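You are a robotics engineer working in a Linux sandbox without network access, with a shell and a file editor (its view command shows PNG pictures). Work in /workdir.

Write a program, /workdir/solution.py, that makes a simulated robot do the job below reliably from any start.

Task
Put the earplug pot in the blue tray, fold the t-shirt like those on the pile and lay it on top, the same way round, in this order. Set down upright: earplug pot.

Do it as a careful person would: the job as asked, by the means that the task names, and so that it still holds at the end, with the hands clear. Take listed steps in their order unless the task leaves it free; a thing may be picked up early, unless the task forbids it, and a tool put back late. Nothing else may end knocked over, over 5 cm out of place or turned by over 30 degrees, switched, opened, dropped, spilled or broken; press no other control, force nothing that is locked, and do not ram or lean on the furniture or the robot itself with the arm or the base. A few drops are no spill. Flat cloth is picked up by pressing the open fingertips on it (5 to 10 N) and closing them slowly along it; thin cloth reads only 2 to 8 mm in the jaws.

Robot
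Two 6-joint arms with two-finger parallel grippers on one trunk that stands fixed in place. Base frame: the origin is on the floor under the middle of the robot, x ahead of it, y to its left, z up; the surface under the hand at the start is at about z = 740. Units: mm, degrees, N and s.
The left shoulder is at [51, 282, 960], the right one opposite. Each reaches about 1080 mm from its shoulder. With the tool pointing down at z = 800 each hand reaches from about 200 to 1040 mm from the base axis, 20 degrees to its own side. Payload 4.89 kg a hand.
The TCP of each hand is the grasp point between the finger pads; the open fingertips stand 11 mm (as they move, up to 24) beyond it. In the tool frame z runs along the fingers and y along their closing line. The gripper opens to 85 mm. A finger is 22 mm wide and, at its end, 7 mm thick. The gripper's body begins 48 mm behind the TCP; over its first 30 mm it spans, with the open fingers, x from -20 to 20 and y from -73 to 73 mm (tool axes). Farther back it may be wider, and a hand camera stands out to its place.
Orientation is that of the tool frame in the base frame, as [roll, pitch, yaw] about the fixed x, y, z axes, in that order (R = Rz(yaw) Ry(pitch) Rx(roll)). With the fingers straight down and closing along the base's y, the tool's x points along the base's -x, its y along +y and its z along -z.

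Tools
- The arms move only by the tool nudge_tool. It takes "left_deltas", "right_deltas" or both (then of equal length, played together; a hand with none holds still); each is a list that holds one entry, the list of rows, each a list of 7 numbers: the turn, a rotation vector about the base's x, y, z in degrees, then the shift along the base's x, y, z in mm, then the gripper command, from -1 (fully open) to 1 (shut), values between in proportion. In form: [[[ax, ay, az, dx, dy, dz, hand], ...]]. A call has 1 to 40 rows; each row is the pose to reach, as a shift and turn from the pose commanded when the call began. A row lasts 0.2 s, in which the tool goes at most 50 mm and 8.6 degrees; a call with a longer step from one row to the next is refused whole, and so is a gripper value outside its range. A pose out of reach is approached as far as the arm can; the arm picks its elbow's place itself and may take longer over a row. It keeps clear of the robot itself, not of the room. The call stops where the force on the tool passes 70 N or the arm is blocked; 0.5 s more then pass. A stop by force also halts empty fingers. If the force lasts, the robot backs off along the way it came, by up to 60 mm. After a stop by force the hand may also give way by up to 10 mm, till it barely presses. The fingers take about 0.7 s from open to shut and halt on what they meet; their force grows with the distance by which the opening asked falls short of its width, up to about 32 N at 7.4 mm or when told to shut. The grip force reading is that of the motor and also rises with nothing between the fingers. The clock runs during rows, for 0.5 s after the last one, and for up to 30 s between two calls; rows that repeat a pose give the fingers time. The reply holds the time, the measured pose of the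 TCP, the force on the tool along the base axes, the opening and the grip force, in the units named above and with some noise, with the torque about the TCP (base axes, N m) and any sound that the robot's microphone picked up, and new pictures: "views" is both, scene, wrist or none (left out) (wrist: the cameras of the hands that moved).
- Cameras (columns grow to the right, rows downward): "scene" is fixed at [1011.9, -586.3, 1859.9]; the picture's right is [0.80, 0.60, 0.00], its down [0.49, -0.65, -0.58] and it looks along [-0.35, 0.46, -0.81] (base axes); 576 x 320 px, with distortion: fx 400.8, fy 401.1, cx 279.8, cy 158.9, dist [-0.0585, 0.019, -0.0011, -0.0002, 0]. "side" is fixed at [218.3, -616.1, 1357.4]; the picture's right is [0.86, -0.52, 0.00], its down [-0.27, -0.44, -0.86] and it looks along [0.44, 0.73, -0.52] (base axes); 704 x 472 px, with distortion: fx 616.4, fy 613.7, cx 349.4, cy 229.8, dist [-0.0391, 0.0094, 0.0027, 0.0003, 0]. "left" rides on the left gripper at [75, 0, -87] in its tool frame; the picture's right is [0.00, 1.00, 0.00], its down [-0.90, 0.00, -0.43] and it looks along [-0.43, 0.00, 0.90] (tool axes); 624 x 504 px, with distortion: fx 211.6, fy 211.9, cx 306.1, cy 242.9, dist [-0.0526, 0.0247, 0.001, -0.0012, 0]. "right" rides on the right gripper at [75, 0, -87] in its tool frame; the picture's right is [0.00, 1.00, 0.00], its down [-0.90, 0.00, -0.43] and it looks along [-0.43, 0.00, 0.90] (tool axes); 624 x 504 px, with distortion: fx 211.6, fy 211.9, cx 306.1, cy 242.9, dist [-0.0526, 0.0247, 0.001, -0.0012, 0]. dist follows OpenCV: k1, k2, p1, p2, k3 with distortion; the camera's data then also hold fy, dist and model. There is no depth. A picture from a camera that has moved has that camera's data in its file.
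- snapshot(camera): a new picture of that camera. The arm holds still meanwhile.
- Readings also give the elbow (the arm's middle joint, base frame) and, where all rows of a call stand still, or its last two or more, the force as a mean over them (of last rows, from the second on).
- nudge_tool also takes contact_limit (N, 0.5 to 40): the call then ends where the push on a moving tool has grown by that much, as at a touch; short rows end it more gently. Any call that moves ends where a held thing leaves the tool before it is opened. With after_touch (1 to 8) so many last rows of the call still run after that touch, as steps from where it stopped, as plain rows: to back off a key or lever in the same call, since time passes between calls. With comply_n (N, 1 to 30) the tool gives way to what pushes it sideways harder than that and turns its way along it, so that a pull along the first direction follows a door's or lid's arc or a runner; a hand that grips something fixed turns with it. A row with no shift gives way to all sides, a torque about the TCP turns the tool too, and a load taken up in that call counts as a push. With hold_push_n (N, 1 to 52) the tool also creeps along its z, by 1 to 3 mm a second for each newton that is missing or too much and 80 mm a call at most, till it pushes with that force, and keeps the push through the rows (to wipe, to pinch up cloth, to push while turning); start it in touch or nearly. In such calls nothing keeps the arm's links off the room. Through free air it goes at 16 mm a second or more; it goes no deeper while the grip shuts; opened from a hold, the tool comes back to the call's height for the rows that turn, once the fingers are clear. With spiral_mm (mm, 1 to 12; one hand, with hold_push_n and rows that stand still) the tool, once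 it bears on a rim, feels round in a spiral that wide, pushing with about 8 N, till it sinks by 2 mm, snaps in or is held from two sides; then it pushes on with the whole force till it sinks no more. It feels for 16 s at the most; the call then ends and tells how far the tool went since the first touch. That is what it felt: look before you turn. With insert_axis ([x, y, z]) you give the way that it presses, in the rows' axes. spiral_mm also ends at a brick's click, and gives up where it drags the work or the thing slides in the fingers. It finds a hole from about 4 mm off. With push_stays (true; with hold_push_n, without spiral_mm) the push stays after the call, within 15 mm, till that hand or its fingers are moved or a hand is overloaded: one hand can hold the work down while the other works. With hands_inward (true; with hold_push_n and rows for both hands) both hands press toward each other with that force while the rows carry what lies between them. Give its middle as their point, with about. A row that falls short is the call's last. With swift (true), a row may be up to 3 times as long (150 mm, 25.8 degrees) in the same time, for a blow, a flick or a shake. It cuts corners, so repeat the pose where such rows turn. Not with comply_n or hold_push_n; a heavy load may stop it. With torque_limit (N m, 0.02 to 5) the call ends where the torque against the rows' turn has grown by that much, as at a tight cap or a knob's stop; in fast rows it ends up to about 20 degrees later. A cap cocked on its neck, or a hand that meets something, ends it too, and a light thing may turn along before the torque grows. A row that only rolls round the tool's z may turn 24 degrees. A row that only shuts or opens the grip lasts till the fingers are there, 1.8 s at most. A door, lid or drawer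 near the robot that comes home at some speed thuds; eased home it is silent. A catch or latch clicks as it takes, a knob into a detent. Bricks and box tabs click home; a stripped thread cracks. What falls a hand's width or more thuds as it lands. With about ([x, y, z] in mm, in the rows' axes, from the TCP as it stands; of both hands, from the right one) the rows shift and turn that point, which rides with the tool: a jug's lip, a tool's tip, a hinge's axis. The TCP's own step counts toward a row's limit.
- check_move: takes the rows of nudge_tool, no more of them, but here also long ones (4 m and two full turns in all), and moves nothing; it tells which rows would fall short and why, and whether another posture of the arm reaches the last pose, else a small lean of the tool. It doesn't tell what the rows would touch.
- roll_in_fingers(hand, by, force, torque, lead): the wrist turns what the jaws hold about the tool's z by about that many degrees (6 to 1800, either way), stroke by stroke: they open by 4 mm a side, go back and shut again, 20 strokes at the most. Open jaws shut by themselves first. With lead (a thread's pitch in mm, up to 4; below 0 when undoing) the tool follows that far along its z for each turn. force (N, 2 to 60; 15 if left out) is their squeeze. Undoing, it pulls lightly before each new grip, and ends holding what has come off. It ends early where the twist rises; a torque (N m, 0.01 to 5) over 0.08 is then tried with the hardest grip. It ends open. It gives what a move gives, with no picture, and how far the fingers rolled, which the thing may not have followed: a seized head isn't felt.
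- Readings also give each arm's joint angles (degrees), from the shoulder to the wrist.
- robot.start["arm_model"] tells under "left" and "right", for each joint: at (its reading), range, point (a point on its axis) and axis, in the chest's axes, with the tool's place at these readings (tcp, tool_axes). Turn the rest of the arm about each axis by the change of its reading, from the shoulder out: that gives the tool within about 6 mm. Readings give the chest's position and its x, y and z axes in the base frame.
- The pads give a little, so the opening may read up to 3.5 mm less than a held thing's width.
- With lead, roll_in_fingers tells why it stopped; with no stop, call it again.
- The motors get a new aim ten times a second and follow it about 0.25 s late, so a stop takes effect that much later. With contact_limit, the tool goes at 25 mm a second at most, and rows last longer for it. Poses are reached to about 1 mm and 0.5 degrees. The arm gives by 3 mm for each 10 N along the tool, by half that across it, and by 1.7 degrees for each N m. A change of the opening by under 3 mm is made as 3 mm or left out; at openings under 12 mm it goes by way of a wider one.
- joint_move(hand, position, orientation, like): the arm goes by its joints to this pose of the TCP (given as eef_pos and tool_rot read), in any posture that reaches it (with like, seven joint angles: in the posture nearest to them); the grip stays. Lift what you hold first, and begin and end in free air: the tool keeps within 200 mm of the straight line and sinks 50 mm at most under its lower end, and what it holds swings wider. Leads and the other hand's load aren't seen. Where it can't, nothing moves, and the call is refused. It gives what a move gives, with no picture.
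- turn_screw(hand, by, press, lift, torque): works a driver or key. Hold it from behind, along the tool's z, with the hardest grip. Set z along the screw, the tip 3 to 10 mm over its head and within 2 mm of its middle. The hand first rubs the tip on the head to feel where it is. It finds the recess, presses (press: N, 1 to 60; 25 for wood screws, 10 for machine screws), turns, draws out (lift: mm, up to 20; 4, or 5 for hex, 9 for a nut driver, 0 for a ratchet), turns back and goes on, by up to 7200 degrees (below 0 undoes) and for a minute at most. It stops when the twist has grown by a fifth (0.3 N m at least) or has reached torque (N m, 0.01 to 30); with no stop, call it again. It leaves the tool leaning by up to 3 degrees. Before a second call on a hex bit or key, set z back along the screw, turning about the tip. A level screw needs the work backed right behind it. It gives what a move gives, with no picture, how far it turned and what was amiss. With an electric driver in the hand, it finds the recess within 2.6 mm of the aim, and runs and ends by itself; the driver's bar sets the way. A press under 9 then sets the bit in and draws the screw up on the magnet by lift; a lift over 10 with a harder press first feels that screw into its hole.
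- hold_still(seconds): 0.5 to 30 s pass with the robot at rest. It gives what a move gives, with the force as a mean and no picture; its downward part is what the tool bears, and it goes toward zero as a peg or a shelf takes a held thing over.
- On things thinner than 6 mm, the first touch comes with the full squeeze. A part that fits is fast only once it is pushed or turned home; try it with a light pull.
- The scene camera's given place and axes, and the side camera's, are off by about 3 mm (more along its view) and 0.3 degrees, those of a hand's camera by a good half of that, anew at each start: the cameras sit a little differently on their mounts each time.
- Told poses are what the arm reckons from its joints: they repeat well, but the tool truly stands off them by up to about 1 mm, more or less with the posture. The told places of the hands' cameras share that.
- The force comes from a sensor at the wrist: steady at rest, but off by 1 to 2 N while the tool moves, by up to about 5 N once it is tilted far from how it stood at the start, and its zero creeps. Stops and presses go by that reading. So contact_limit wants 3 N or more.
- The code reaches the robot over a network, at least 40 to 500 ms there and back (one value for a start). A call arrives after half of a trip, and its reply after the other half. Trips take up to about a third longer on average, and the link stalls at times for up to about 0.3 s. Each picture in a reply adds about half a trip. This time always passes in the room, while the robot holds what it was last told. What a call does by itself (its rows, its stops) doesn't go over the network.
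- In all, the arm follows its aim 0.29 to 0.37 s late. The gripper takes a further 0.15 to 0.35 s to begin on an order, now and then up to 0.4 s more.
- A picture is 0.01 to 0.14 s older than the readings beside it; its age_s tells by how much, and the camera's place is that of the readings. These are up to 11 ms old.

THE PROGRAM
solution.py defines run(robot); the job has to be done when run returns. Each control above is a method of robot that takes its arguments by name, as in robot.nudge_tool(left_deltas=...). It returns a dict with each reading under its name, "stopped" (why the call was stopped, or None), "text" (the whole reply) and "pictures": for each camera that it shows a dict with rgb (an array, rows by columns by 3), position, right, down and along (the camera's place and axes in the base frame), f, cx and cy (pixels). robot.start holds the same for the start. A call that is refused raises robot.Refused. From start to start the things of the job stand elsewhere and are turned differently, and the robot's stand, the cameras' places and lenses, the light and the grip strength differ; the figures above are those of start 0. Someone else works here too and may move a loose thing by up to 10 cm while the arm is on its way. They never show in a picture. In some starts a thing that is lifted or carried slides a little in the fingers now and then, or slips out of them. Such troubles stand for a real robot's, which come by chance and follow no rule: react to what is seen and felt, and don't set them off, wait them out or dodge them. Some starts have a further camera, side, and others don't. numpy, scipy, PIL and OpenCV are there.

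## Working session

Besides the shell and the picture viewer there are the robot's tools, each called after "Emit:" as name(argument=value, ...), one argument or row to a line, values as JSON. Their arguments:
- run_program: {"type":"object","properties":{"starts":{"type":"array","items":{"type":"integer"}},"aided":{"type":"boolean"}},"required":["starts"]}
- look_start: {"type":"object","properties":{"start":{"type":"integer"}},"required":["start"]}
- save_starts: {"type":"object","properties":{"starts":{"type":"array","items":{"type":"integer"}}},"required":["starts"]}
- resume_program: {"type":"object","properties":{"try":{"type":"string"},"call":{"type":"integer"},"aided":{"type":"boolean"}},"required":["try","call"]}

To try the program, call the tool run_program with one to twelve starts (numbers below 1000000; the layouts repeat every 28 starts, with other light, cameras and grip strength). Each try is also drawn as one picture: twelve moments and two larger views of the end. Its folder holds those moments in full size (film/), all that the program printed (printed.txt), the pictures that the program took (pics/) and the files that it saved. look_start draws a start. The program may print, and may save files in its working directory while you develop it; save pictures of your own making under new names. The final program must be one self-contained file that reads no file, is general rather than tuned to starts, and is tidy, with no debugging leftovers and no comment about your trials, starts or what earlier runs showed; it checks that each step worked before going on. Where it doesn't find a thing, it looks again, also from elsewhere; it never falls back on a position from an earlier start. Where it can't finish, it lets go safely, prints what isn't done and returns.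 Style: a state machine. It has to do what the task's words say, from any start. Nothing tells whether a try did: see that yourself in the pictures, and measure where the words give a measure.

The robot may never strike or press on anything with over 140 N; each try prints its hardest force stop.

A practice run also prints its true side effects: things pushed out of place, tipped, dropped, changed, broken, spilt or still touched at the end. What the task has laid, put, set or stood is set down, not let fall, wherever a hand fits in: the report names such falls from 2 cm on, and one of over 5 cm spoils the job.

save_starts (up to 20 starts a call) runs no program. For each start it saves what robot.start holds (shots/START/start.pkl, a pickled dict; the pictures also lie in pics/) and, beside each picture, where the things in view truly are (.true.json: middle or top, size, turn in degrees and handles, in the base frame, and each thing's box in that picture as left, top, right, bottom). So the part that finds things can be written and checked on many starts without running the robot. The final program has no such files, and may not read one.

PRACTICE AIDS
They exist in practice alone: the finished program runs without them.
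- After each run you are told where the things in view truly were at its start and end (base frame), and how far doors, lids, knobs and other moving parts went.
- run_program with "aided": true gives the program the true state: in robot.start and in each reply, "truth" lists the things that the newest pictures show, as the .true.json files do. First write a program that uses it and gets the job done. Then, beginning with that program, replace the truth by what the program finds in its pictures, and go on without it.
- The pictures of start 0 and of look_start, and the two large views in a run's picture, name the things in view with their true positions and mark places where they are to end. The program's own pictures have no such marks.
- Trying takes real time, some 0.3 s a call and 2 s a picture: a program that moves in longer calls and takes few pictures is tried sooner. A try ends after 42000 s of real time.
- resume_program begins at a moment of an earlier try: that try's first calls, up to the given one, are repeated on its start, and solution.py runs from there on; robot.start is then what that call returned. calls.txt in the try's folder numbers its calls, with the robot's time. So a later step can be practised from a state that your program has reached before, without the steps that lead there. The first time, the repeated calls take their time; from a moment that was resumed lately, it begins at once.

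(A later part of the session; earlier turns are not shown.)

```bash
cd /workdir/dev; cat f/a_see.py
```

```text
"""Puts the earplug pot in the blue tray, folds the t-shirt like those on the pile and lays it on top.

Lengths are in mm and angles in degrees, in the robot's base frame. The states of the job (class Job):

    survey
    seek_pot -> aim_at_pot -> grip_pot -> carry_pot (or right_pot, if it lies) -> set_pot -> leave_pot -> seek_pot
    view_shirt -> fold_side -> check_side (for each side) -> fold_half -> check_half
    turn_round -> lift_pack -> lay_pack -> pat_pack -> check_pile -> seek_pot (a last look at the tray)
"""
from collections import Counter
from contextlib import suppress

import cv2
import numpy as np
from scipy.spatial import cKDTree
from scipy.spatial.transform import Rotation

# The robot
HANDS = ("left", "right")
SHOULDER_AXIS = {"left": np.array([60.0, 420.0]), "right": np.array([60.0, -420.0])}
SHOULDER_Z = 960.0
NEAREST, FARTHEST = 178.0, 792.0  # usable distance from shoulder to wrist
OPEN = 85.0
TIP = 24.0  # from the TCP to the shut fingertips
LOOKOUTS = (((600, 520), (700, -200)), ((700, 200), (800, -350)), ((800, 350), (500, -300)), ((500, 300), (650, -550)))

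# The things
TABLE_Z = 740.0
POT_WIDTH, POT_HEIGHT, LID_HEIGHT = 33.0, 52.0, 10.0
POT_GRIP = POT_WIDTH - 6
TRAY_WIDTH, TRAY_HEIGHT, TRAY_FLOOR = 108.0, 35.0, 4.0
PILE_AREA = 100e3  # a pile shows smaller than this, an open shirt larger

# Handling the cloth
EDGE_INSET, FOLD_INSET = 26.0, 38.0  # how far a pinch begins inside a plain edge and inside a fold
# For each side, how far outside the pile's edge the right hand folds the hem over and the left one the cuff;
# the hem end is made narrower, so that it stays hidden under the shoulders
FOLD_LINES = {-1: {"right": -11.0, "left": -4.0}, 1: {"right": -7.0, "left": 7.0}}
HEM_SHORT = 6.0  # the hem is laid this far short of the collar's points
GRIP_LEAN = {"left": 0.0, "right": 12.0}  # how far each hand leans to the shirt's middle when it takes the fold
TUCK = 10.0  # how much farther both lean while the shirt hangs, which holds its side folds shut
LAY_SPREAD, LAY_STRETCH = 78.0, 3.0  # each hand's distance from the shirt's middle, and how far it draws it taut
LAY_END = 34.0  # from the fold to the fingertips, once the shirt is laid
PATS = ((29.0, 24.0), (82.0, 40.0))  # how far from the fold, and with what opening, the laid shirt is patted flat
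NEAT = 25.0  # how far a neatly folded shirt may be off the pile's size and edges

POT = "putting the earplug pot in the blue tray"
FOLD = "folding the t-shirt"
LAY = "laying the t-shirt neatly on the pile"


# Plane geometry

def unit(v):
    v = np.asarray(v, float)
    return v / np.linalg.norm(v)


def heading(degrees):
    return np.array([np.cos(np.radians(degrees)), np.sin(np.radians(degrees))])


def bearing(v):
    return float(np.degrees(np.arctan2(v[1], v[0])))


def wrap(degrees, period=360.0):
    return (degrees + period / 2) % period - period / 2


def distance(a, b):
    return float(np.linalg.norm(np.subtract(a, b)))


class Frame:
    """A place and direction on the bench: u runs along it, v to its left."""

    def __init__(self, origin, yaw):
        self.origin, self.yaw = np.array(origin[:2], float), float(wrap(yaw))
        self.axes = np.array([heading(yaw), heading(yaw + 90)])

    def local(self, xy):
        return (np.asarray(xy, float)[..., :2] - self.origin) @ self.axes.T

    def world(self, uv):
        return self.origin + np.asarray(uv, float) @ self.axes

    def moved(self, uv, turn=0.0):
        return Frame(self.world(uv), self.yaw + turn)


def area(outline):
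    return abs(cv2.contourArea(outline.astype(np.float32)))


def centroid(outline):
    m = cv2.moments(outline.astype(np.float32))
    return np.array([m["m10"], m["m01"]]) / m["m00"]


def fill(outline):
    """The share of its smallest rectangle that a patch covers."""
    return area(outline) / np.prod(cv2.minAreaRect(outline.astype(np.float32))[1])


def gap(points, outline):
    """The least distance of any of the points from a patch, below 0 inside it."""
    ring = outline.astype(np.float32)
    return -max(cv2.pointPolygonTest(ring, (float(x), float(y)), True) for x, y in np.reshape(points, (-1, 2)))


def square(frame, length, width):
    return frame.world(np.array([[1, 1], [-1, 1], [-1, -1], [1, -1]]) * [length / 2, width / 2])


def level_grid(frame, half_u, half_v, step):
    u, v = np.meshgrid(np.arange(-half_u, half_u + 0.1, step), np.arange(-half_v, half_v + 0.1, step), indexing="ij")
    return frame.world(np.c_[u.ravel(), v.ravel()]), u.shape


def resample(outline, step=2.0):
    ring = np.vstack([outline, outline[:1]])
    run_length = np.r_[0, np.cumsum(np.linalg.norm(np.diff(ring, axis=0), axis=1))]
    at = np.arange(0, run_length[-1], step)
    return np.c_[np.interp(at, run_length, ring[:, 0]), np.interp(at, run_length, ring[:, 1])]


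def fit_line(x, y):
    """Slope and offset of a line through the points, heedless of strays."""
    weight = np.ones(len(x))
    for _ in range(8):
        line = np.polyfit(x, y, 1, w=weight)
        weight = 1 / np.sqrt(1 + ((y - np.polyval(line, x)) / 2.0) ** 2)
    return line


def box_of(outline, yaw):
    """The frame (at the middle, nearest to yaw), length and width of a roughly square patch."""
    frame = Frame(centroid(outline), yaw + wrap(cv2.minAreaRect(outline.astype(np.float32))[2] - yaw, 90))
    for _ in range(2):
        u, v = frame.local(outline).T
        flank = np.abs(u - (u.max() + u.min()) / 2) < 0.36 * np.ptp(u)
        left, right = (fit_line(u[flank & side], v[flank & side]) for side in (v > 0, v < 0))
        slope, offset = (left + right) / 2
        end = np.abs(v) < 0.4 * (left[1] - right[1])
        back, front = np.percentile(u[end & (u < 0)], 25), np.percentile(u[end & (u > 0)], 75)
        frame = frame.moved(((back + front) / 2, offset), np.degrees(np.arctan(slope)))
    return frame, float(front - back), float(left[1] - right[1])


def raggedness(outline, frame, width):
    """How far the front edge of a square patch strays from a straight line."""
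    u, v = frame.local(outline).T
    edge = (u > 0) & (np.abs(v) < 0.42 * width)
    return float(np.std(u[edge] - np.polyval(np.polyfit(v[edge], u[edge], 1), v[edge])))


def collar_offset(outline, frame):
    """How far left of the middle the collar's two points lie on a folded shirt's front edge; 0 if they are hidden."""
    uv = frame.local(outline)
    zones = (uv[np.abs(uv[:, 1] - at) < half] for at, half in ((57, 28), (-57, 28), (0, 15)))
    left, right, neck = (zone[zone[:, 0].argmax()] for zone in zones)
    return float(left[1] + right[1]) / 2 if min(left[0], right[0]) > neck[0] + 5 else 0.0


def over_bench(xy):
    return 200 < xy[0] < 1200 and abs(xy[1]) < 900


# Cameras and colours

def lens(pic):
    matrix = np.array([[pic["f"], 0, pic["cx"]], [0, pic.get("fy", pic["f"]), pic["cy"]], [0, 0, 1.0]])
    return matrix, np.array(pic.get("dist", np.zeros(5)), float)


def camera_axes(pic):
    return np.array([pic["right"], pic["down"], pic["along"]], float)


def on_level(pic, pixels, z):
    """Where the pixels' rays meet the level z."""
    flat = cv2.undistortPoints(np.asarray(pixels, np.float64).reshape(-1, 1, 2), *lens(pic))[:, 0]
    rays, eye = np.c_[flat, np.ones(len(flat))] @ camera_axes(pic), np.asarray(pic["position"], float)
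    return eye[:2] + rays[:, :2] * ((z - eye[2]) / np.minimum(rays[:, 2], -0.05))[:, None]


def to_pixels(pic, points):
    seen = (np.asarray(points, float).reshape(-1, 3) - pic["position"]) @ camera_axes(pic).T
    seen[:, 2] = np.maximum(seen[:, 2], 1.0)
    return cv2.projectPoints(seen, np.zeros(3), np.zeros(3), *lens(pic))[0][:, 0]


def sample(pic, image, xy, z):
    """What an image, laid over the picture, shows at places of the level z."""
    at = to_pixels(pic, np.c_[xy, np.full(len(xy), z)]).astype(np.float32).reshape(1, -1, 2)
    return cv2.remap(image.astype(np.float32), at, None, cv2.INTER_LINEAR)[0]


def smoothed(pic):
    return cv2.GaussianBlur(pic["rgb"].astype(np.float32), (0, 0), 0.7)


def morph(mask, operation, size):
    return cv2.morphologyEx(mask.astype(np.uint8), operation, np.ones((size, size), np.uint8))


def patches(mask, least):
    contours = cv2.findContours(mask.astype(np.uint8), cv2.RETR_EXTERNAL, cv2.CHAIN_APPROX_NONE)[0]
    return [c[:, 0].astype(float) for c in contours if cv2.contourArea(c) >= least]


def colours(pic):
    """Masks of a picture's pixels by hue, which shade hardly changes; body and lid are the pot's."""
    red, green, blue = cv2.split(smoothed(pic) + 1)
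    greenish = (green > 1.15 * red + 5) & (green > blue + 2)
    bench_hue = np.median((green / blue)[greenish]) if greenish.any() else 1.25
    tray = (blue > 1.12 * green + 3) & (blue > 1.3 * red + 3)
    walled = np.zeros(tray.shape, np.uint8)
    for contour in patches(tray, 100):
        cv2.fillConvexPoly(walled, cv2.convexHull(contour.astype(np.int32)), 1)
    walled = (morph(walled, cv2.MORPH_ERODE, 5) > 0) & ~tray
    body = (green > 1.35 * red + 4) & ((green > 1.28 * bench_hue * blue + 2) | walled)
    body |= (green > 1.85 * bench_hue * blue + 2) & (red < 1.6 * green) & (green < 110)
    dark = (green < 55) & ~body & ~tray
    warmest = np.where(green < 115, 1.7, 1.25)
    lid = (red > 0.87 * green) & (red < warmest * green) & (blue > 0.68 * green) & (blue < 1.12 * green) & ~dark
    return dict(bench=greenish & ~body, body=body, tray=tray, dark=dark, lid=lid, cloth=red > 1.3 * green + 15)


# Seeing the tray and the pot

def fit_tray(pic, around):
    """The tray's frame, from a square fitted to what shows as tray and as bench; None if none fits."""
    xy, shape = level_grid(Frame(around, 0), 200, 200, 2.5)
    masks = colours(pic)
    blue, bench = ([sample(pic, masks[name], xy, TABLE_Z + z) > 0.5 for z in (TRAY_HEIGHT, 3.0)]
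                   for name in ("tray", "bench"))
    votes = (np.float32(blue[0] & blue[1]) - (bench[0] | bench[1])).reshape(shape)
    cells, cells_shape = level_grid(Frame((0, 0), 0), 90, 90, 2.5)
    best = (-np.inf, None, None)
    for yaw in np.arange(-45, 45, 5.0):
        off = np.abs(Frame((0, 0), yaw).local(cells)).max(1).reshape(cells_shape) - TRAY_WIDTH / 2
        inside = (off <= 0).astype(np.float32)
        score = cv2.filter2D(votes, -1, inside - ((off > 0) & (off < 10)), borderType=cv2.BORDER_CONSTANT)
        if score.max() > best[0]:
            best = score.max(), Frame(xy[score.argmax()], yaw), inside.sum()
    return best[1] if best[0] > 0.5 * best[2] else None


def find_tray(pics):
    """The tray's frame, from the nearest camera that shows a blue patch of its size; None if none does."""
    seen = []
    for pic in pics:
        for contour in patches(colours(pic)["tray"], 100):
            plan = on_level(pic, cv2.convexHull(contour.astype(np.float32))[:, 0], TABLE_Z + TRAY_HEIGHT / 2)
            if 0.4 < area(plan) / TRAY_WIDTH ** 2 < 2.6 and over_bench(centroid(plan)):
                seen.append((pic, centroid(plan)))
    seen.sort(key=lambda sight: distance(sight[0]["position"], np.r_[sight[1], TABLE_Z]))
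    return next(filter(None, (fit_tray(*sight) for sight in seen)), None)


class Pot:
    """The pot's place; lying is the bearing from its foot to its lid, or None while it stands."""

    def __init__(self, xy, lying=None):
        self.xy, self.lying = np.array(xy, float), lying

    @property
    def stands(self):
        return self.lying is None

    def silhouettes(self, pic):
        """The pixel outlines of body and lid, the farther one first."""
        if self.stands:
            middle, axes = np.r_[self.xy, TABLE_Z + POT_HEIGHT / 2], np.eye(3)
        else:
            middle = np.r_[self.xy, TABLE_Z + POT_WIDTH / 2]
            axes = np.array([[0, 0, 1], [*heading(self.lying + 90), 0], [*heading(self.lying), 0]])
        ring = POT_WIDTH / 2 * heading(np.arange(0, 360, 30)).T @ axes[:2]
        levels = np.array([0, POT_HEIGHT - LID_HEIGHT, POT_HEIGHT]) - POT_HEIGHT / 2
        pixels = to_pixels(pic, middle + levels[:, None, None] * axes[2] + ring).astype(np.float32)
        parts = [("body", cv2.convexHull(pixels[:24])[:, 0]), ("lid", cv2.convexHull(pixels[12:])[:, 0])]
        return parts if (pic["position"] - middle) @ axes[2] > levels[1] else parts[::-1]

    def match(self, pic, masks):
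        """How many pixels speak for this pose less those against it, and the share of body and lid that shows.

        The lid mirrors what is over it, so its dark pixels hardly count against it.
        """
        parts = self.silhouettes(pic)
        corners = np.vstack([outline for _, outline in parts])
        low, high = np.floor(corners.min(0)).astype(int) - 3, np.ceil(corners.max(0)).astype(int) + 4
        if low.min() < 0 or (high > pic["rgb"].shape[1::-1]).any():
            return -np.inf, 0.0
        window = np.s_[low[1]:high[1], low[0]:high[0]]
        drawn = np.zeros((high - low)[::-1], np.uint8)
        for name, outline in parts:
            cv2.fillConvexPoly(drawn, np.round((outline - low) * 8).astype(np.int32), 1 + (name == "lid"), shift=3)
        hits = [masks[name][window][drawn == k] for k, name in ((1, "body"), (2, "lid"))]
        dark = [masks["dark"][window][drawn == k].sum() for k in (1, 2)]
        spilt = masks["lid"][window][(drawn == 0) & (morph(drawn, cv2.MORPH_DILATE, 7) > 0)]
        score = sum(2 * h.sum() - h.size for h in hits) + sum(dark) - spilt.sum()
        return float(score), min(h.sum() / (h.size + 3 - 0.9 * d) for h, d in zip(hits, (0, dark[1])))

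    def fitted(self, pic, masks):
        """The best match near this pose, and the pose that has it."""
        pot, best = self, self.match(pic, masks)
        for step in (8, 8, 4, 4, 2, 1):
            moves = [Pot(pot.xy + step * heading(a), pot.lying) for a in range(0, 360, 60)]
            if not pot.stands:
                moves += [Pot(pot.xy, pot.lying + 2 * step * sign) for sign in (1, -1)]
            for move in moves:
                match = move.match(pic, masks)
                if match > best:
                    pot, best = move, match
        return best, pot


def find_pot(pics):
    """The pot as the picture that shows it best has it; None if it isn't seen."""
    found = []
    for pic in pics:
        masks = colours(pic)
        near_lid = morph(masks["lid"], cv2.MORPH_DILATE, 9) > 0
        for contour in sorted(patches(masks["body"], 8), key=area)[-6:]:
            xy = on_level(pic, centroid(contour), TABLE_Z + POT_WIDTH / 2)[0]
            if over_bench(xy) and near_lid[tuple(contour[:, ::-1].astype(int).T)].any():
                guesses = (Pot(xy + 5 * heading(a), a) for a in range(0, 360, 20))
                lying = max(guesses, key=lambda guess: guess.match(pic, masks)[::-1])
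                (score, shown), pot = max((p.fitted(pic, masks) for p in (Pot(xy), lying)), key=lambda fit: fit[0])
                if score > 20 and shown > 0.3:
                    found.append((score, pot))
    return max(found, key=lambda fit: fit[0])[1] if found else None


# Seeing the cloth

def cloth_contours(pic):
    """Pixel contours of the reddish patches that are largely of the cloth's full colour, or too bright to tell."""
    red, green, _ = cv2.split(smoothed(pic))
    excess = red - green
    ratio = excess / (red + green + 20)
    reddish = morph((ratio > 0.06) & (excess > 25), cv2.MORPH_OPEN, 5)
    labels = cv2.connectedComponents(reddish)[1]
    full = (reddish > 0) & ((ratio > 0.2) | (red > 244))
    core = (np.bincount(labels.ravel(), full.ravel()) > 0.4 * np.bincount(labels.ravel()))[labels]
    if core.sum() < 200:
        return []
    zoom = dict(dsize=None, fx=2, fy=2, interpolation=cv2.INTER_LINEAR)
    near = cv2.resize(morph(core, cv2.MORPH_DILATE, 15), **zoom) > 0
    mask = (cv2.resize(excess, **zoom) > 0.25 * np.median(excess[core])) & near
    return [contour / 2 - 0.25 for contour in patches(morph(mask, cv2.MORPH_CLOSE, 3), 2000)]


def cloth_outlines(pic, z):
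    outlines = [resample(on_level(pic, contour, z)) for contour in cloth_contours(pic)]
    return [o for o in outlines if len(o) > 50 and area(o) > 5000 and over_bench(centroid(o))]


def nearest_outline(pic, z, xy):
    outlines = [o for o in cloth_outlines(pic, z) if area(o) > 15e3]
    return min(outlines, key=lambda o: distance(centroid(o), xy), default=None)


def find_piles(pics):
    """Pairs of a smaller patch of cloth, by its rough place, and an open shirt's outline beside it, likeliest first."""
    spreads = [o for pic in pics for o in cloth_outlines(pic, TABLE_Z + 3) if PILE_AREA < area(o) < 3 * PILE_AREA]
    piles = [o for pic in pics for o in cloth_outlines(pic, TABLE_Z + 45) if 15e3 < area(o) < PILE_AREA]
    pairs = []
    for pile in sorted(piles, key=lambda o: -min(area(o), 50e3) * fill(o) ** 2):
        beside = [spread for spread in spreads if gap(centroid(pile), spread) > 60]
        if beside:
            pairs.append((centroid(pile), max(beside, key=area)))
    return pairs


def edge_offset(pic, frame):
    """How far left of the frame's axis an edge of lying cloth runs past its origin; None if none shows there."""
    seen = [frame.local(on_level(pic, contour, TABLE_Z + 5)) for contour in cloth_contours(pic)]
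    near = [v for uv in seen for u, v in uv if abs(u) < 35 and abs(v) < 45]
    return float(np.median(near)) if len(near) > 15 else None


def cut_off(pic, outline, z):
    """How much of a patch's outline runs along the fingers or the picture's border."""
    hidden = morph(colours(pic)["dark"], cv2.MORPH_OPEN, 13)
    hidden[[0, -1]] = hidden[:, [0, -1]] = 1
    return float(np.mean(sample(pic, morph(hidden, cv2.MORPH_DILATE, 7), outline, z) > 0.5))


def shifted(before, after):
    """The share of the cloth that lies elsewhere in a fixed camera's later picture."""
    was, now = colours(before), colours(after)
    bared, covered = (was["cloth"] & now["bench"]).sum(), (was["bench"] & now["cloth"]).sum()
    return min(bared, covered) / (was["cloth"].sum() + 1)


def bench_edge(pic, hem):
    """How near to the robot the bench reaches in front of the hem's frame."""
    bench, edges = colours(pic)["bench"], []
    for across in range(-240, 241, 60):
        line = hem.world((-6, across)) - np.outer(np.arange(0, 200, 4.0), [1, 0])
        off = np.convolve(sample(pic, bench, line, TABLE_Z) < 0.5, np.ones(3), "valid") == 3
        edges.append(line[off.argmax() if off.any() else -1, 0])
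    return float(np.median(edges))


class FlatShirt:
    """The spread shirt in its own frame, whose origin is the middle of the hem."""

    def __init__(self, outline):
        middle, tree = centroid(outline), cKDTree(outline)

        def asymmetry(yaw):
            mirror = Frame(middle, yaw)
            return tree.query(mirror.world(mirror.local(outline[::6]) * [1, -1]))[0].mean()

        frame = Frame(middle, min(np.arange(0, 180, 3.0), key=asymmetry))
        uv = frame.local(outline)
        if uv[np.abs(uv[:, 1]).argmax(), 0] < 0:
            frame = frame.moved((0, 0), 180)
        for _ in range(2):
            u, v = frame.local(outline).T
            share = (u - u.min()) / np.ptp(u)
            body = (share > 0.08) & (share < 0.45)
            left, right = (fit_line(u[body & side], v[body & side]) for side in (v > 0, v < 0))
            slope, offset = (left + right) / 2
            hem = np.median(u[(share < 0.06) & (np.abs(v) < 0.8 * left[1])])
            frame = frame.moved((hem, offset + slope * hem), np.degrees(np.arctan(slope)))
        self.frame, self.shape = frame, frame.local(outline)
        self.asymmetry = asymmetry(frame.yaw)
        self.half_width = float(left[1] - right[1]) / 2
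        self.length = float(self.shape[:, 0].max())

    def cuff(self, side):
        """The upper and the lower corner of a sleeve's opening."""
        sleeve = self.shape[side * self.shape[:, 1] > self.half_width + 12]
        return sleeve[(sleeve @ [0.2, side]).argmax()], sleeve[(sleeve @ [-1.0, 0.15 * side]).argmax()]

    def follow(self, outline, keep):
        """Moves the frame so that the kept part of the shape lies on the outline."""
        part, tree = self.shape[keep][::2], cKDTree(outline)
        for scale in (30, 30, 20, 20, 10, 10, 6, 6, 4, 4, 4, 3, 3, 3):
            points = self.frame.world(part)
            miss, index = tree.query(points)
            along = np.roll(outline, -3, 0)[index] - np.roll(outline, 3, 0)[index]
            normal = along[:, ::-1] * [1, -1] / (np.linalg.norm(along, axis=1, keepdims=True) + 1e-9)
            arm = points - self.frame.origin
            rows = np.c_[normal, arm[:, 0] * normal[:, 1] - arm[:, 1] * normal[:, 0]]
            weight = 1 / (1 + (miss / scale) ** 2)
            error = np.sum((outline[index] - points) * normal, 1)
            step = np.linalg.lstsq(rows * weight[:, None], error * weight, rcond=None)[0]
            self.frame = Frame(self.frame.origin + step[:2], self.frame.yaw + np.degrees(step[2]))


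def print_on(pic, frame, z):
    """Places of the level z round the frame, and how plainly each shows white print on cloth."""
    xy, shape = level_grid(frame, 81, 81, 3)
    rgb = sample(pic, pic["rgb"], xy, z).reshape(*shape, 3)
    pale = rgb[..., 1] / (rgb[..., 0] + 1)
    other = morph((pale > 1.1) | (rgb[..., 0] < 70), cv2.MORPH_DILATE, 7) > 0
    white = np.where(other, 0, np.maximum(pale - np.median(pale) - 0.08, 0))
    return xy, cv2.GaussianBlur(white, (0, 0), 1.2).ravel()


def print_frame(pic, frame, z):
    """The frame at the print's middle that runs across its lines, nearest to the given one; None without print."""
    xy, white = print_on(pic, frame, z)
    if white.sum() < 10:
        return None
    lines = np.linalg.eigh(np.cov(xy.T, aweights=white))[1][:, 1]
    return Frame(np.average(xy, 0, white), frame.yaw + wrap(bearing(lines) + 90 - frame.yaw, 180))


def print_level(pics, frame):
    """The height at which two pictures show the print at the same place; None if there is none."""
    levels = np.arange(TABLE_Z + 6, TABLE_Z + 160, 2.0)
    pairs = ([print_on(pic, frame, z)[1] for pic in pics] for z in levels)
    likeness = [a @ b / (np.linalg.norm(a) * np.linalg.norm(b) + 1e-9) for a, b in pairs]
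    return float(levels[np.argmax(likeness)]) if max(likeness) > 0.8 else None


def neckline(pic, frame, z):
    """How plainly a collar's dark arc shows at the front of a folded shirt."""
    xy, shape = level_grid(frame, 140, 100, 2)
    red = np.log(sample(pic, pic["rgb"][..., 0], xy, z) + 10).reshape(shape)
    dark = cv2.GaussianBlur(red, (0, 0), 3) - cv2.GaussianBlur(red, (0, 0), 1.2)
    u, v, radius, angle = np.meshgrid(np.arange(90, 135, 4), np.arange(-20, 21, 4), np.arange(44, 72, 4),
                                      np.radians(np.arange(-66, 67, 6)), indexing="ij")
    cells = np.array([140 + u - radius * np.cos(angle), 100 + v + radius * np.sin(angle)]) / 2
    return float(np.percentile(dark[tuple(cells.round().astype(int))], 25, axis=3).max())


def collar_first(pic, frame, z):
    """A folded shirt's frame, turned by quarters so that it points to the collar; None if it isn't face up."""
    printed = print_frame(pic, frame, z)
    if printed is None:
        return None
    turn = 90 * round(wrap(printed.yaw - frame.yaw) / 90)
    return max((frame.moved((0, 0), turn + half) for half in (0, 180)), key=lambda f: neckline(pic, f, z))
```

```bash
cd /workdir/dev; cat f/b_move.py; python pk3.py 034 24 26 179
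```

```text
# Moving the arms

def leaning(lean):
    return Rotation.from_rotvec(np.radians([lean[1], -lean[0], 0.0]))


def attitude(yaw=0.0, lean=(0.0, 0.0)):
    """Fingers down, closing across yaw; lean (degrees, as a level vector) is where they point."""
    return leaning(lean) * Rotation.from_euler("xyz", [180, 0, 180 + yaw], degrees=True)


def closing_yaw(outward, near):
    """The yaw nearest to near at which the jaws close along the bearing outward."""
    return near + wrap(outward + 90 - near, 180)


class Way:
    """A waypoint of one hand: the place of the shut fingertips, the attitude and the opening."""

    def __init__(self, xy, z, turn, width=0.0):
        self.tip, self.turn, self.width = np.array([xy[0], xy[1], z], float), turn, float(width)

    @property
    def tcp(self):
        return self.tip - self.turn.apply([0, 0, TIP])

    def but(self, xy=None, z=None, turn=None, width=None, shift=(0, 0, 0)):
        way = Way(self.tip if xy is None else xy, self.tip[2] if z is None else z,
                  self.turn if turn is None else turn, self.width if width is None else width)
        way.tip += shift
        return way

    def over(self, z):
        return self.but(z=max(self.tip[2], z))

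    def along(self, length):
        return self.but(shift=self.turn.apply([0, 0, length]))

    def turn_to(self, other):
        """The rotation vector, in degrees, from this attitude to the other's."""
        return np.degrees((other.turn * self.turn.inv()).as_rotvec())

    def towards(self, other, share):
        turn = Rotation.from_rotvec(np.radians(self.turn_to(other)) * share) * self.turn
        tip = self.tip + (other.tip - self.tip) * share
        return Way(tip, tip[2], turn, self.width + (other.width - self.width) * share)


def stretch(hand, way):
    """The distance from the shoulder to the first wrist joint that this waypoint asks of the arm."""
    tool = way.turn.apply([0, 0, 1.0])
    wrist = way.tcp - 242 * tool - [*SHOULDER_AXIS[hand], SHOULDER_Z]
    aside = np.arcsin(min(1.0, 134 / np.linalg.norm(wrist[:2]))) * (1 if hand == "left" else -1)
    ahead = heading(bearing(wrist) + np.degrees(aside))
    back = unit(np.cross([-ahead[1], ahead[0], 0], tool))
    return float(np.hypot((wrist[:2] + 100 * back[:2]) @ ahead, wrist[2] + 100 * back[2]))


def in_reach(hand, way):
    return NEAREST < stretch(hand, way) < FARTHEST


def within_reach(hand, wanted):
    """The waypoint with the least added lean, to or from the shoulder, that brings it within the arm's reach."""
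    radial = unit(wanted.tip[:2] - SHOULDER_AXIS[hand])
    sign = 1 if stretch(hand, wanted) > (NEAREST + FARTHEST) / 2 else -1
    for more in np.arange(0, 50, 1.5):
        way = wanted.but(turn=leaning(sign * more * radial) * wanted.turn)
        if in_reach(hand, way):
            break
    return way


def reaching(hand, xy, z, yaw, lean=(0.0, 0.0), width=0.0):
    return within_reach(hand, Way(xy, z, attitude(yaw, lean), width))


def eye_over(hand, xy, height):
    """The open hand with its camera at that height over a place of the bench."""
    return reaching(hand, np.add(xy, [75, 0]), TABLE_Z + height - 87 - TIP, 0, width=OPEN)


def aslant(pot, lean):
    """The hand at a lying pot, leaning away from the lid; at a lean of 90 degrees less the pot stands."""
    yaw, middle = pot.lying + 180, (POT_WIDTH if lean > 0 else POT_HEIGHT) / 2
    return Way(pot.xy, TABLE_Z + 3 + middle, attitude(yaw, lean * heading(yaw)), 56).along(9)


def swing(count):
    """The steps of a fold: the share of the flap that is still outside (1 to -1) and the share done (0 to 1)."""
    share = np.linspace(0, 1, count + 1)[1:]
    outside = 0.5 * np.cos(np.pi * share) + 0.5 - share
    return list(zip(outside, (1 - outside) / 2))


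class Arms:
    """Both arms, moved through waypoints; reply is the robot's latest."""

    ROW_SECONDS, MOST_ROWS = 0.2, 40

    def __init__(self, robot):
        self.robot, self.reply = robot, robot.start
        self.asked = {hand: self.width(hand) for hand in HANDS}

    def width(self, hand):
        return float(self.reply[hand + "_grip_width"])

    def grip(self, hand):
        return float(self.reply[hand + "_grasp_force"])

    def picture(self, camera):
        return self.reply["pictures"][camera]

    def pictures(self):
        return list(self.reply["pictures"].values())

    def now(self, hand):
        turn = Rotation.from_euler("xyz", self.reply[hand + "_tool_rot"], degrees=True)
        tip = np.array(self.reply[hand + "_eef_pos"], float) + turn.apply([0, 0, TIP])
        return Way(tip, tip[2], turn, self.asked[hand])

    def is_at(self, hand, way):
        now = self.now(hand)
        return distance(now.tip, way.tip) < 14 and np.linalg.norm(now.turn_to(way)) < 10

    def steps(self, paths, speed, spin, grip_speed):
        """The paths cut into rows, so that the hands pass their waypoints together."""
        at = {hand: self.now(hand) for hand in paths}
        steps = {hand: [] for hand in paths}
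        for k in range(max(map(len, paths.values()))):
            goal = {hand: path[min(k, len(path) - 1)] for hand, path in paths.items()}
            seconds = max(max(distance(goal[h].tcp, at[h].tcp) / speed, np.linalg.norm(at[h].turn_to(goal[h])) / spin,
                              abs(goal[h].width - at[h].width) / grip_speed) for h in paths)
            count = max(1, int(np.ceil(seconds / self.ROW_SECONDS - 0.02)))
            for hand in paths:
                steps[hand] += [at[hand].towards(goal[hand], (i + 1) / count) for i in range(count)]
            at = goal
        return steps

    @staticmethod
    def row(start, way):
        return np.r_[start.turn_to(way), way.tcp - start.tcp, np.clip(1 - 2 * way.width / OPEN, -1, 1)].tolist()

    def move(self, paths, speed=230.0, spin=40.0, grip_speed=120.0, **options):
        """Plays the hands' waypoints together; tells whether the hands got to the last."""
        steps = self.steps(paths, speed, spin, grip_speed)
        at = {hand: self.now(hand) for hand in paths}
        for first in range(0, max(map(len, steps.values())), self.MOST_ROWS):
            part = {hand: ways[first:first + self.MOST_ROWS] for hand, ways in steps.items()}
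            deltas = {hand + "_deltas": [[self.row(at[hand], way) for way in part[hand]]] for hand in paths}
            self.reply = self.robot.nudge_tool(**deltas, **options)
            at = {hand: part[hand][-1] for hand in paths}
            self.asked.update({hand: at[hand].width for hand in paths})
            if self.reply["stopped"]:
                return False
        return all(self.is_at(hand, at[hand]) for hand in paths)

    def by_joints(self, hand, way):
        """Takes a free hand there in the posture nearest to the one it began in, if it can."""
        with suppress(self.robot.Refused):
            self.reply = self.robot.joint_move(hand=hand, position=way.tcp.tolist(),
                                               orientation=way.turn.as_euler("xyz", degrees=True).tolist(),
                                               like=list(self.robot.start[hand + "_joint angles"]))

    def travel(self, goals, **options):
        """Moves free hands, rising first and sinking last; one that finds no straight way goes by its joints."""
        clear, high = TABLE_Z + 100, TABLE_Z + 170
        for attempt in range(3):
            for hand, goal in goals.items():
                if attempt and not self.reply["stopped"] and not self.is_at(hand, goal):
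                    self.move({hand: [self.now(hand).over(high)]})
                    self.by_joints(hand, goal.over(high))
            paths = {hand: [self.now(hand).over(clear), goal.over(clear), goal] for hand, goal in goals.items()}
            if self.move(paths, **options):
                return True
            if self.reply["stopped"] and "left the tool" not in self.reply["stopped"]:
                break
        return False
```

View /workdir/dev/o.png

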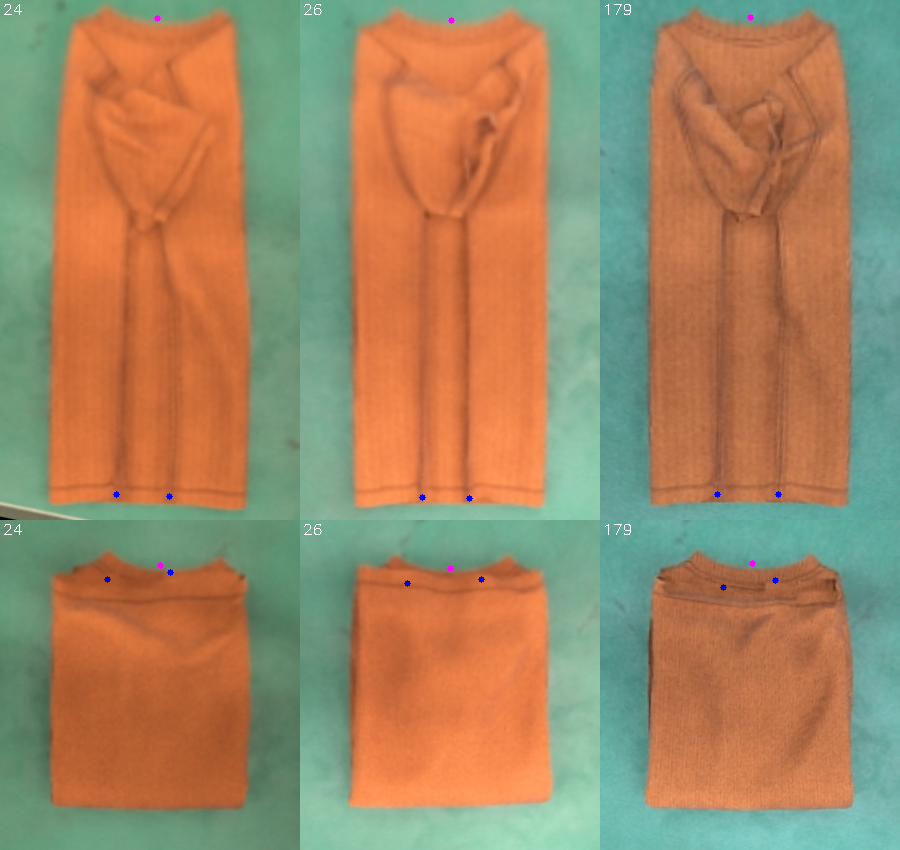

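```bash
cd /workdir/dev; for k in 24 26; do echo == $k; cut -c1-260 /workdir/runs/034_start$k/log.txt | head -40; done; cat f/inst.py | head -80
```

```text
== 24
variant {}
== survey
  t=1.7 (5) survey: r [661,-216,1049] d[0,0,0] s630 F[-0.9,-0.4,0.9] w85.2 g0.0  
      true earplug pot (828, -6, 766, 0)
      true folded t-shirt (619, -57, 792, 0)
      true blue tray (899, -123, 757, 0)
  t=4.2 (13) survey/look: l [730,363,1150] d[0,0,1] s721 F[-0.3,0.3,-0.5] w85.2 g0.0 | r [661,-56,1049] d[-1,1,0] s689 F[-0.5,-1.5,-0.3] w85.2 g0.1  
pile [615.9, -60.4] 13.2 (234.2, 206.4) 804.0 True
== seek_pot
found [825.0, -7.1] None [901.3, -126.2] -30.0
== aim_at_pot
  t=7.7 (23) aim_at_pot: l [674,520,1078] d[-1,0,-1] s638 F[0.2,-0.1,-0.2] w85.2 g0.1 | r [826,-7,826] d[1,0,-1] s771 F[-1.3,-0.6,0.2] w66.0 g0.1  
  t=9.5 (29) aim_at_pot: r [826,-6,808] d[0,0,1] s769 F[-1.2,0.5,0.7] w66.0 g0.0  
      true earplug pot (884, -6, 766, 0)
pot ([876.3, -6.3], None) lean 0
== aim_at_pot
  t=11.9 (38) aim_at_pot: l [675,520,1079] d[0,0,0] s638 F[-0.1,0.2,-0.4] w85.2 g0.0 | r [864,-13,825] d[0,0,0] s732 F[-0.8,0.3,0.8] w66.0 g0.0  
      true earplug pot (928, -6, 766, 0)
pot ([928.3, -7.3], None) lean 15
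== aim_at_pot
  t=14.2 (48) aim_at_pot: l [675,520,1079] d[0,0,0] s638 F[0.1,-0.3,-0.7] w85.2 g0.1 | r [909,-16,823] d[0,0,1] s728 F[-0.7,0.4,1.1] w66.0 g0.1  
  t=16.1 (54) aim_at_pot: r [915,-13,803] d[0,0,-1] s734 F[-1.4,0.2,2.2] w66.0 g0.1  
pot ([926.4, -7.4], None) lean 25
== grip_pot
  t=19.3 (63) grip_pot: r [933,-4,759] d[-1,0,0] s753 F[-0.9,0.0,1.0] w66.0 g0.1  
  t=22.0 (72) grip_pot: r [934,-4,759] d[1,0,1] s753 F[-0.1,0.5,3.5] w33.5 g20.9  
== carry_pot
  t=24.4 (82) carry_pot: r [907,-123,805] d[-1,0,-1] s685 F[-0.1,1.8,0.2] w33.5 g20.9  
      true earplug pot (902, -126, 812, 0)
== set_pot
  t=26.0 (88) set_pot: r [908,-121,801] d[1,0,0] s685 F[-0.8,0.0,1.5] w33.5 g20.6  
      true earplug pot (903, -124, 808, 0)
  t=29.1 (99) set_pot: r [908,-121,763] d[1,0,13] s684 F[-0.1,0.4,1.3] w33.5 g21.2 FAIL stopped in row 11 (right hand): the force on the tool changed by as much as was asked; the
      true earplug pot (903, -124, 770, 0)
== leave_pot
  t=32.7 (112) leave_pot: r [907,-122,838] d[-1,-1,-1] s689 F[-0.3,1.8,0.4] w46.0 g0.1  
== seek_pot
found [903.4, -124.3] None [900.6, -123.0] -30.0
== view_shirt
  t=36.1 (123) see_cloth/look: l [730,363,1149] d[0,0,0] s721 F[-0.8,0.8,-0.6] w85.2 g0.0 | r [661,-60,1049] d[0,1,0] s686 F[-1.5,0.0,0.9] w85.2 g0.0  
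== 26
variant {}
== survey
  t=1.9 (7) survey: r [615,-398,1049] d[0,0,0] s564 F[0.2,0.0,0.0] w85.1 g0.0  
      true earplug pot (795, -191, 766, 0)
      true folded t-shirt (568, -248, 792, 0)
      true blue tray (864, -351, 757, 0)
  t=4.2 (16) survey/look: l [734,191,1148] d[0,0,-1] s753 F[0.0,0.2,-0.5] w85.1 g0.1 | r [612,-247,1049] d[0,1,0] s583 F[0.0,0.5,-0.2] w85.1 g0.0  
pile [565.9, -251.2] 4.4 (234.5, 206.9) 802.0 True
== seek_pot
found [792.1, -195.0] None [868.4, -353.3] 25.0
== aim_at_pot
  t=7.9 (29) aim_at_pot: l [675,519,1080] d[0,-1,1] s638 F[0.3,0.2,0.3] w85.1 g0.1 | r [793,-195,827] d[1,0,0] s667 F[-0.4,0.2,-0.1] w65.1 g0.1  
  t=9.2 (34) aim_at_pot: r [794,-192,807] d[0,0,0] s667 F[0.1,0.2,0.1] w65.1 g0.0  
pot ([794.0, -192.0], None) lean 0
== grip_pot
  t=12.1 (41) grip_pot: r [794,-192,757] d[0,0,0] s660 F[0.0,-0.2,-0.4] w65.1 g0.0  
  t=14.0 (47) grip_pot: r [794,-192,757] d[0,0,0] s660 F[0.1,0.0,0.0] w33.2 g24.0  
== carry_pot
  t=16.2 (58) carry_pot: r [868,-354,805] d[0,0,1] s709 F[-0.1,0.4,-0.2] w33.2 g24.4  
      true earplug pot (869, -354, 814, 1)
== set_pot
  t=17.2 (62) set_pot: r [861,-352,800] d[-1,0,0] s702 F[0.2,-0.1,-0.6] w33.2 g23.6  
      true earplug pot (862, -352, 809, 0)
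  t=19.9 (70) set_pot: r [863,-352,761] d[1,0,12] s696 F[-0.3,0.0,1.3] w33.2 g24.2 FAIL stopped in row 11 (right hand): the force on the tool changed by as much as was asked; the
      true earplug pot (864, -353, 770, 0)
== leave_pot
  t=23.2 (79) leave_pot: r [863,-352,835] d[0,0,-1] s709 F[-0.2,0.2,-0.4] w45.5 g0.0  
== seek_pot
found [866.2, -352.8] None [863.7, -349.8] 25.0
== view_shirt
  t=26.2 (89) see_cloth/look: l [734,191,1149] d[0,1,0] s753 F[-0.1,0.1,-0.2] w85.1 g0.0 | r [611,-251,1050] d[0,0,1] s581 F[-0.3,0.3,-0.4] w85.1 g0.0  
shirt [474.0, 189.3] 0.26 182.1 498.5 0.96 bench 420.6 pull to [474.1, 169.3] 0.26
== fold_side
  t=29.3 (102) fold_side/pinch: l [826,-60,746] d[0,-1,1] s788 F[0.1,0.0,0.5] w34.1 g0.0 | r [495,16,745] d[0,0,0] s504 F[0.0,-0.2,-0.2] w34.1 g0.0  
  t=32.6 (208) fold_side/pinch: l [834,-47,743] d[0,0,-3] s788 F[-0.9,-1.2,5.3] w2.0 g12.6 | r [495,31,742] d[1,0,-3] s516 F[0.3,-0.8,5.1] w3.3 g30.5  
  t=33.8 (298) fold_side/carry: l [835,-66,746] d[1,0,-3] s786 F[0.0,0.5,0.5] w2.0 g12.5 | r [495,5,747] d[0,0,-2] s496 F[-0.3,0.6,-0.9] w3.3 g30.9  
  t=37.3 (572) fold_side/carry: l [833,202,760] d[0,0,0] s667 F[-0.7,-0.4,1.1] w2.0 g12.6 | r [494,135,758] d[-1,0,0] s713 F[1.2,-1.3,0.0] w3.3 g31.0  
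  t=42.3 (776) fold_side/release: l [832,227,807] d[-1,0,0] s666 F[-0.4,-0.4,0.4] w1.1 g31.5 | r [493,160,805] d[0,0,-1] s739 F[0.7,-1.1,-0.7] w0.0 g22.8  
  t=48.2 (994) fold_side/release: l [834,227,807] d[1,0,0] s666 F[-0.5,-0.2,0.7] w0.0 g22.8  
== check_side


# ---- development instrumentation (not part of the final file) ----
import time as _time, sys as _sys, traceback as _tb, functools as _ft
_T0 = _time.time(); _LOG = open("log.txt", "w"); _SEEN = {}; VAR = {}
def _fmt(a):
    if isinstance(a, (float, np.floating)): return f"{a:.2f}" if abs(a) < 2 else f"{a:.1f}"
    if isinstance(a, np.ndarray): return str(np.round(a, 2 if a.size and np.abs(a).max() < 2 else 1).tolist())
    if isinstance(a, (list, tuple)): return "(" + ", ".join(map(_fmt, a)) + ")"
    if isinstance(a, dict): return "{" + ", ".join(f"{k}: {_fmt(v)}" for k, v in a.items()) + "}"
    if isinstance(a, Frame): return _fmt(a.origin) + " " + _fmt(a.yaw)
    return str(a)
def log(*a): print(*map(_fmt, a), file=_LOG, flush=True)
def truth(arms, name="small t-shirt"):
    return [{k[:3]: str(np.round(v).astype(int).tolist()).replace(" ", "") for k, v in t.items() if k in ("centre", "top_z", "own_corners", "corners", "neck")} for t in arms.reply.get("truth", []) if t["name"] == name]
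def _tag():
    f, names = _sys._getframe(2), []
    while f:
        if f.f_code.co_name not in ("new", "run", "move", "travel", "<module>") and "self" in f.f_locals and isinstance(f.f_locals["self"], Job): names.append(f.f_code.co_name)
        f = f.f_back
    return "/".join(names[:2][::-1])
_move = Arms.move
def move(self, paths, **k):
    tag = _tag()
    if tag in ("lift_pack/carry", "lay_pack/carry"): k["views"] = "both" if tag[1] == "a" and "speed" not in k else "scene"
    ok = _move(self, paths, **k); r = self.reply; goal = {h: p[-1] for h, p in paths.items()}
    log(f"  t={r['time']:.1f} ({_time.time()-_T0:.0f}) {tag}:", " | ".join(
        f"{h[0]} {np.round(self.now(h).tip).astype(int).tolist()} d{np.round(self.now(h).tip - goal[h].tip).astype(int).tolist()} s{stretch(h, goal[h]):.0f} F{r[h + '_wrist_force']} w{self.width(h)} g{self.grip(h)}".replace(", ", ",") for h in goal),
        "" if ok else "FAIL", (r["stopped"] or "")[:90], *[l for l in r["text"].split("\n") if any(k in l for k in ("short", "reach", "sound", "clear", "heard"))])
    if tag in ("lift_pack/carry", "lay_pack/carry"): log("hanging", truth(self))
    for t in r.get("truth", []):
        if t["name"] in ("earplug pot", "blue tray", "folded t-shirt") and (t["name"][0] != "f" or t["centre"][2] > 785):
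            v = [round(x) for x in t["centre"]] + [t.get("tilt")]
            if t["name"] not in _SEEN or np.abs(np.subtract(v, _SEEN[t["name"]])).max() > 1:
                log("      true", t["name"], v); _SEEN[t["name"]] = v
    return ok
Arms.move = move
def _hook(cls, name, after=None, state=False):
    old = getattr(cls, name)
    @_ft.wraps(old)
    def new(self, *a, **k):
        if state: log("==", name)
        try: r = old(self, *a, **k)
        except Exception:
            log(_tb.format_exc()); raise
        if after: after(self, r)
        return r
    setattr(cls, name, new)
def _edges(j):
    u, v = j.shirt.frame.local(j.outline).T
    return {s: [np.median(s * v[(s * v > 60) & (np.abs(u - at) < 25)]) for at in (45, 200, 360)] for s in (-1, 1)}
def _final(j, r):
    pic, pile, top = j.arms.picture("right"), j.pile, j.pile_top
    uv = pile.local(nearest_outline(pic, top + 12, pile.origin)); p = print_frame(pic, pile, top + 18)
    log("final", np.array([-uv.min(0), uv.max(0)]) - np.add(j.pile_size, 8) / 2, pile.local(p.origin), wrap(p.yaw - pile.yaw), j.done[LAY], truth(j.arms))
    log("full", [t for t in j.arms.reply.get("truth", []) if t["name"] == "small t-shirt"])
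    with suppress(Exception): j.arms.robot.snapshot(camera="side")
_after = dict(seek_pot=lambda j, r: log("found", j.pot.xy, j.pot.lying, j.tray),
              aim_at_pot=lambda j, r: log("pot", j.pot and (j.pot.xy, j.pot.lying), "lean", j.pot_lean),
              view_shirt=lambda j, r: log("shirt", j.shirt.frame, j.shirt.half_width, j.shirt.length, j.shirt.asymmetry, "bench", j.bench_from, "pull to", j.pull_to),
              check_side=lambda j, r: log("side", j.side if r.__name__ != "fold_side" else -1, j.shirt.frame, _edges(j), truth(j.arms)),
              check_half=lambda j, r: log("folded", j.done[FOLD]), check_pile=_final)
for _n in "survey seek_pot aim_at_pot grip_pot right_pot carry_pot set_pot leave_pot view_shirt fold_side check_side fold_half check_half turn_round lift_pack lay_pack pat_pack check_pile let_go".split():
    _hook(Job, _n, _after.get(_n), True)
_hook(Job, "measure_pile", lambda j, r: log("pile", j.pile, j.pile_size, j.pile_top, r))
_hook(Job, "see_pack", lambda j, r: log("pack", j.pack, j.pack_size, fill(j.outline), truth(j.arms)))
_sih = Job.strip_in_hand
def strip_in_hand(self, strip, hem, shoulders, width):
    r = _sih(self, strip, hem, shoulders, width)
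    log("inhand", strip, hem, shoulders, width, [edge_offset(self.arms.picture(h), strip.moved((shoulders, a))) for h, a in zip(HANDS, (width / 2, -width / 2))], r, truth(self.arms))
    return r
Job.strip_in_hand = strip_in_hand
_hook(Arms, "by_joints", lambda a, r: log("joints"))
_run = run
def run(robot):
    key = np.array([robot.start["left_eef_pos"][0], robot.start["right_eef_pos"][1], robot.start["pictures"]["scene"]["f"]])
    VAR.update(next((v for k, v in _TABLE.items() if np.abs(key - k).max() <= .5), {})); globals().update(VAR); log("variant", VAR)
    _run(robot)
```

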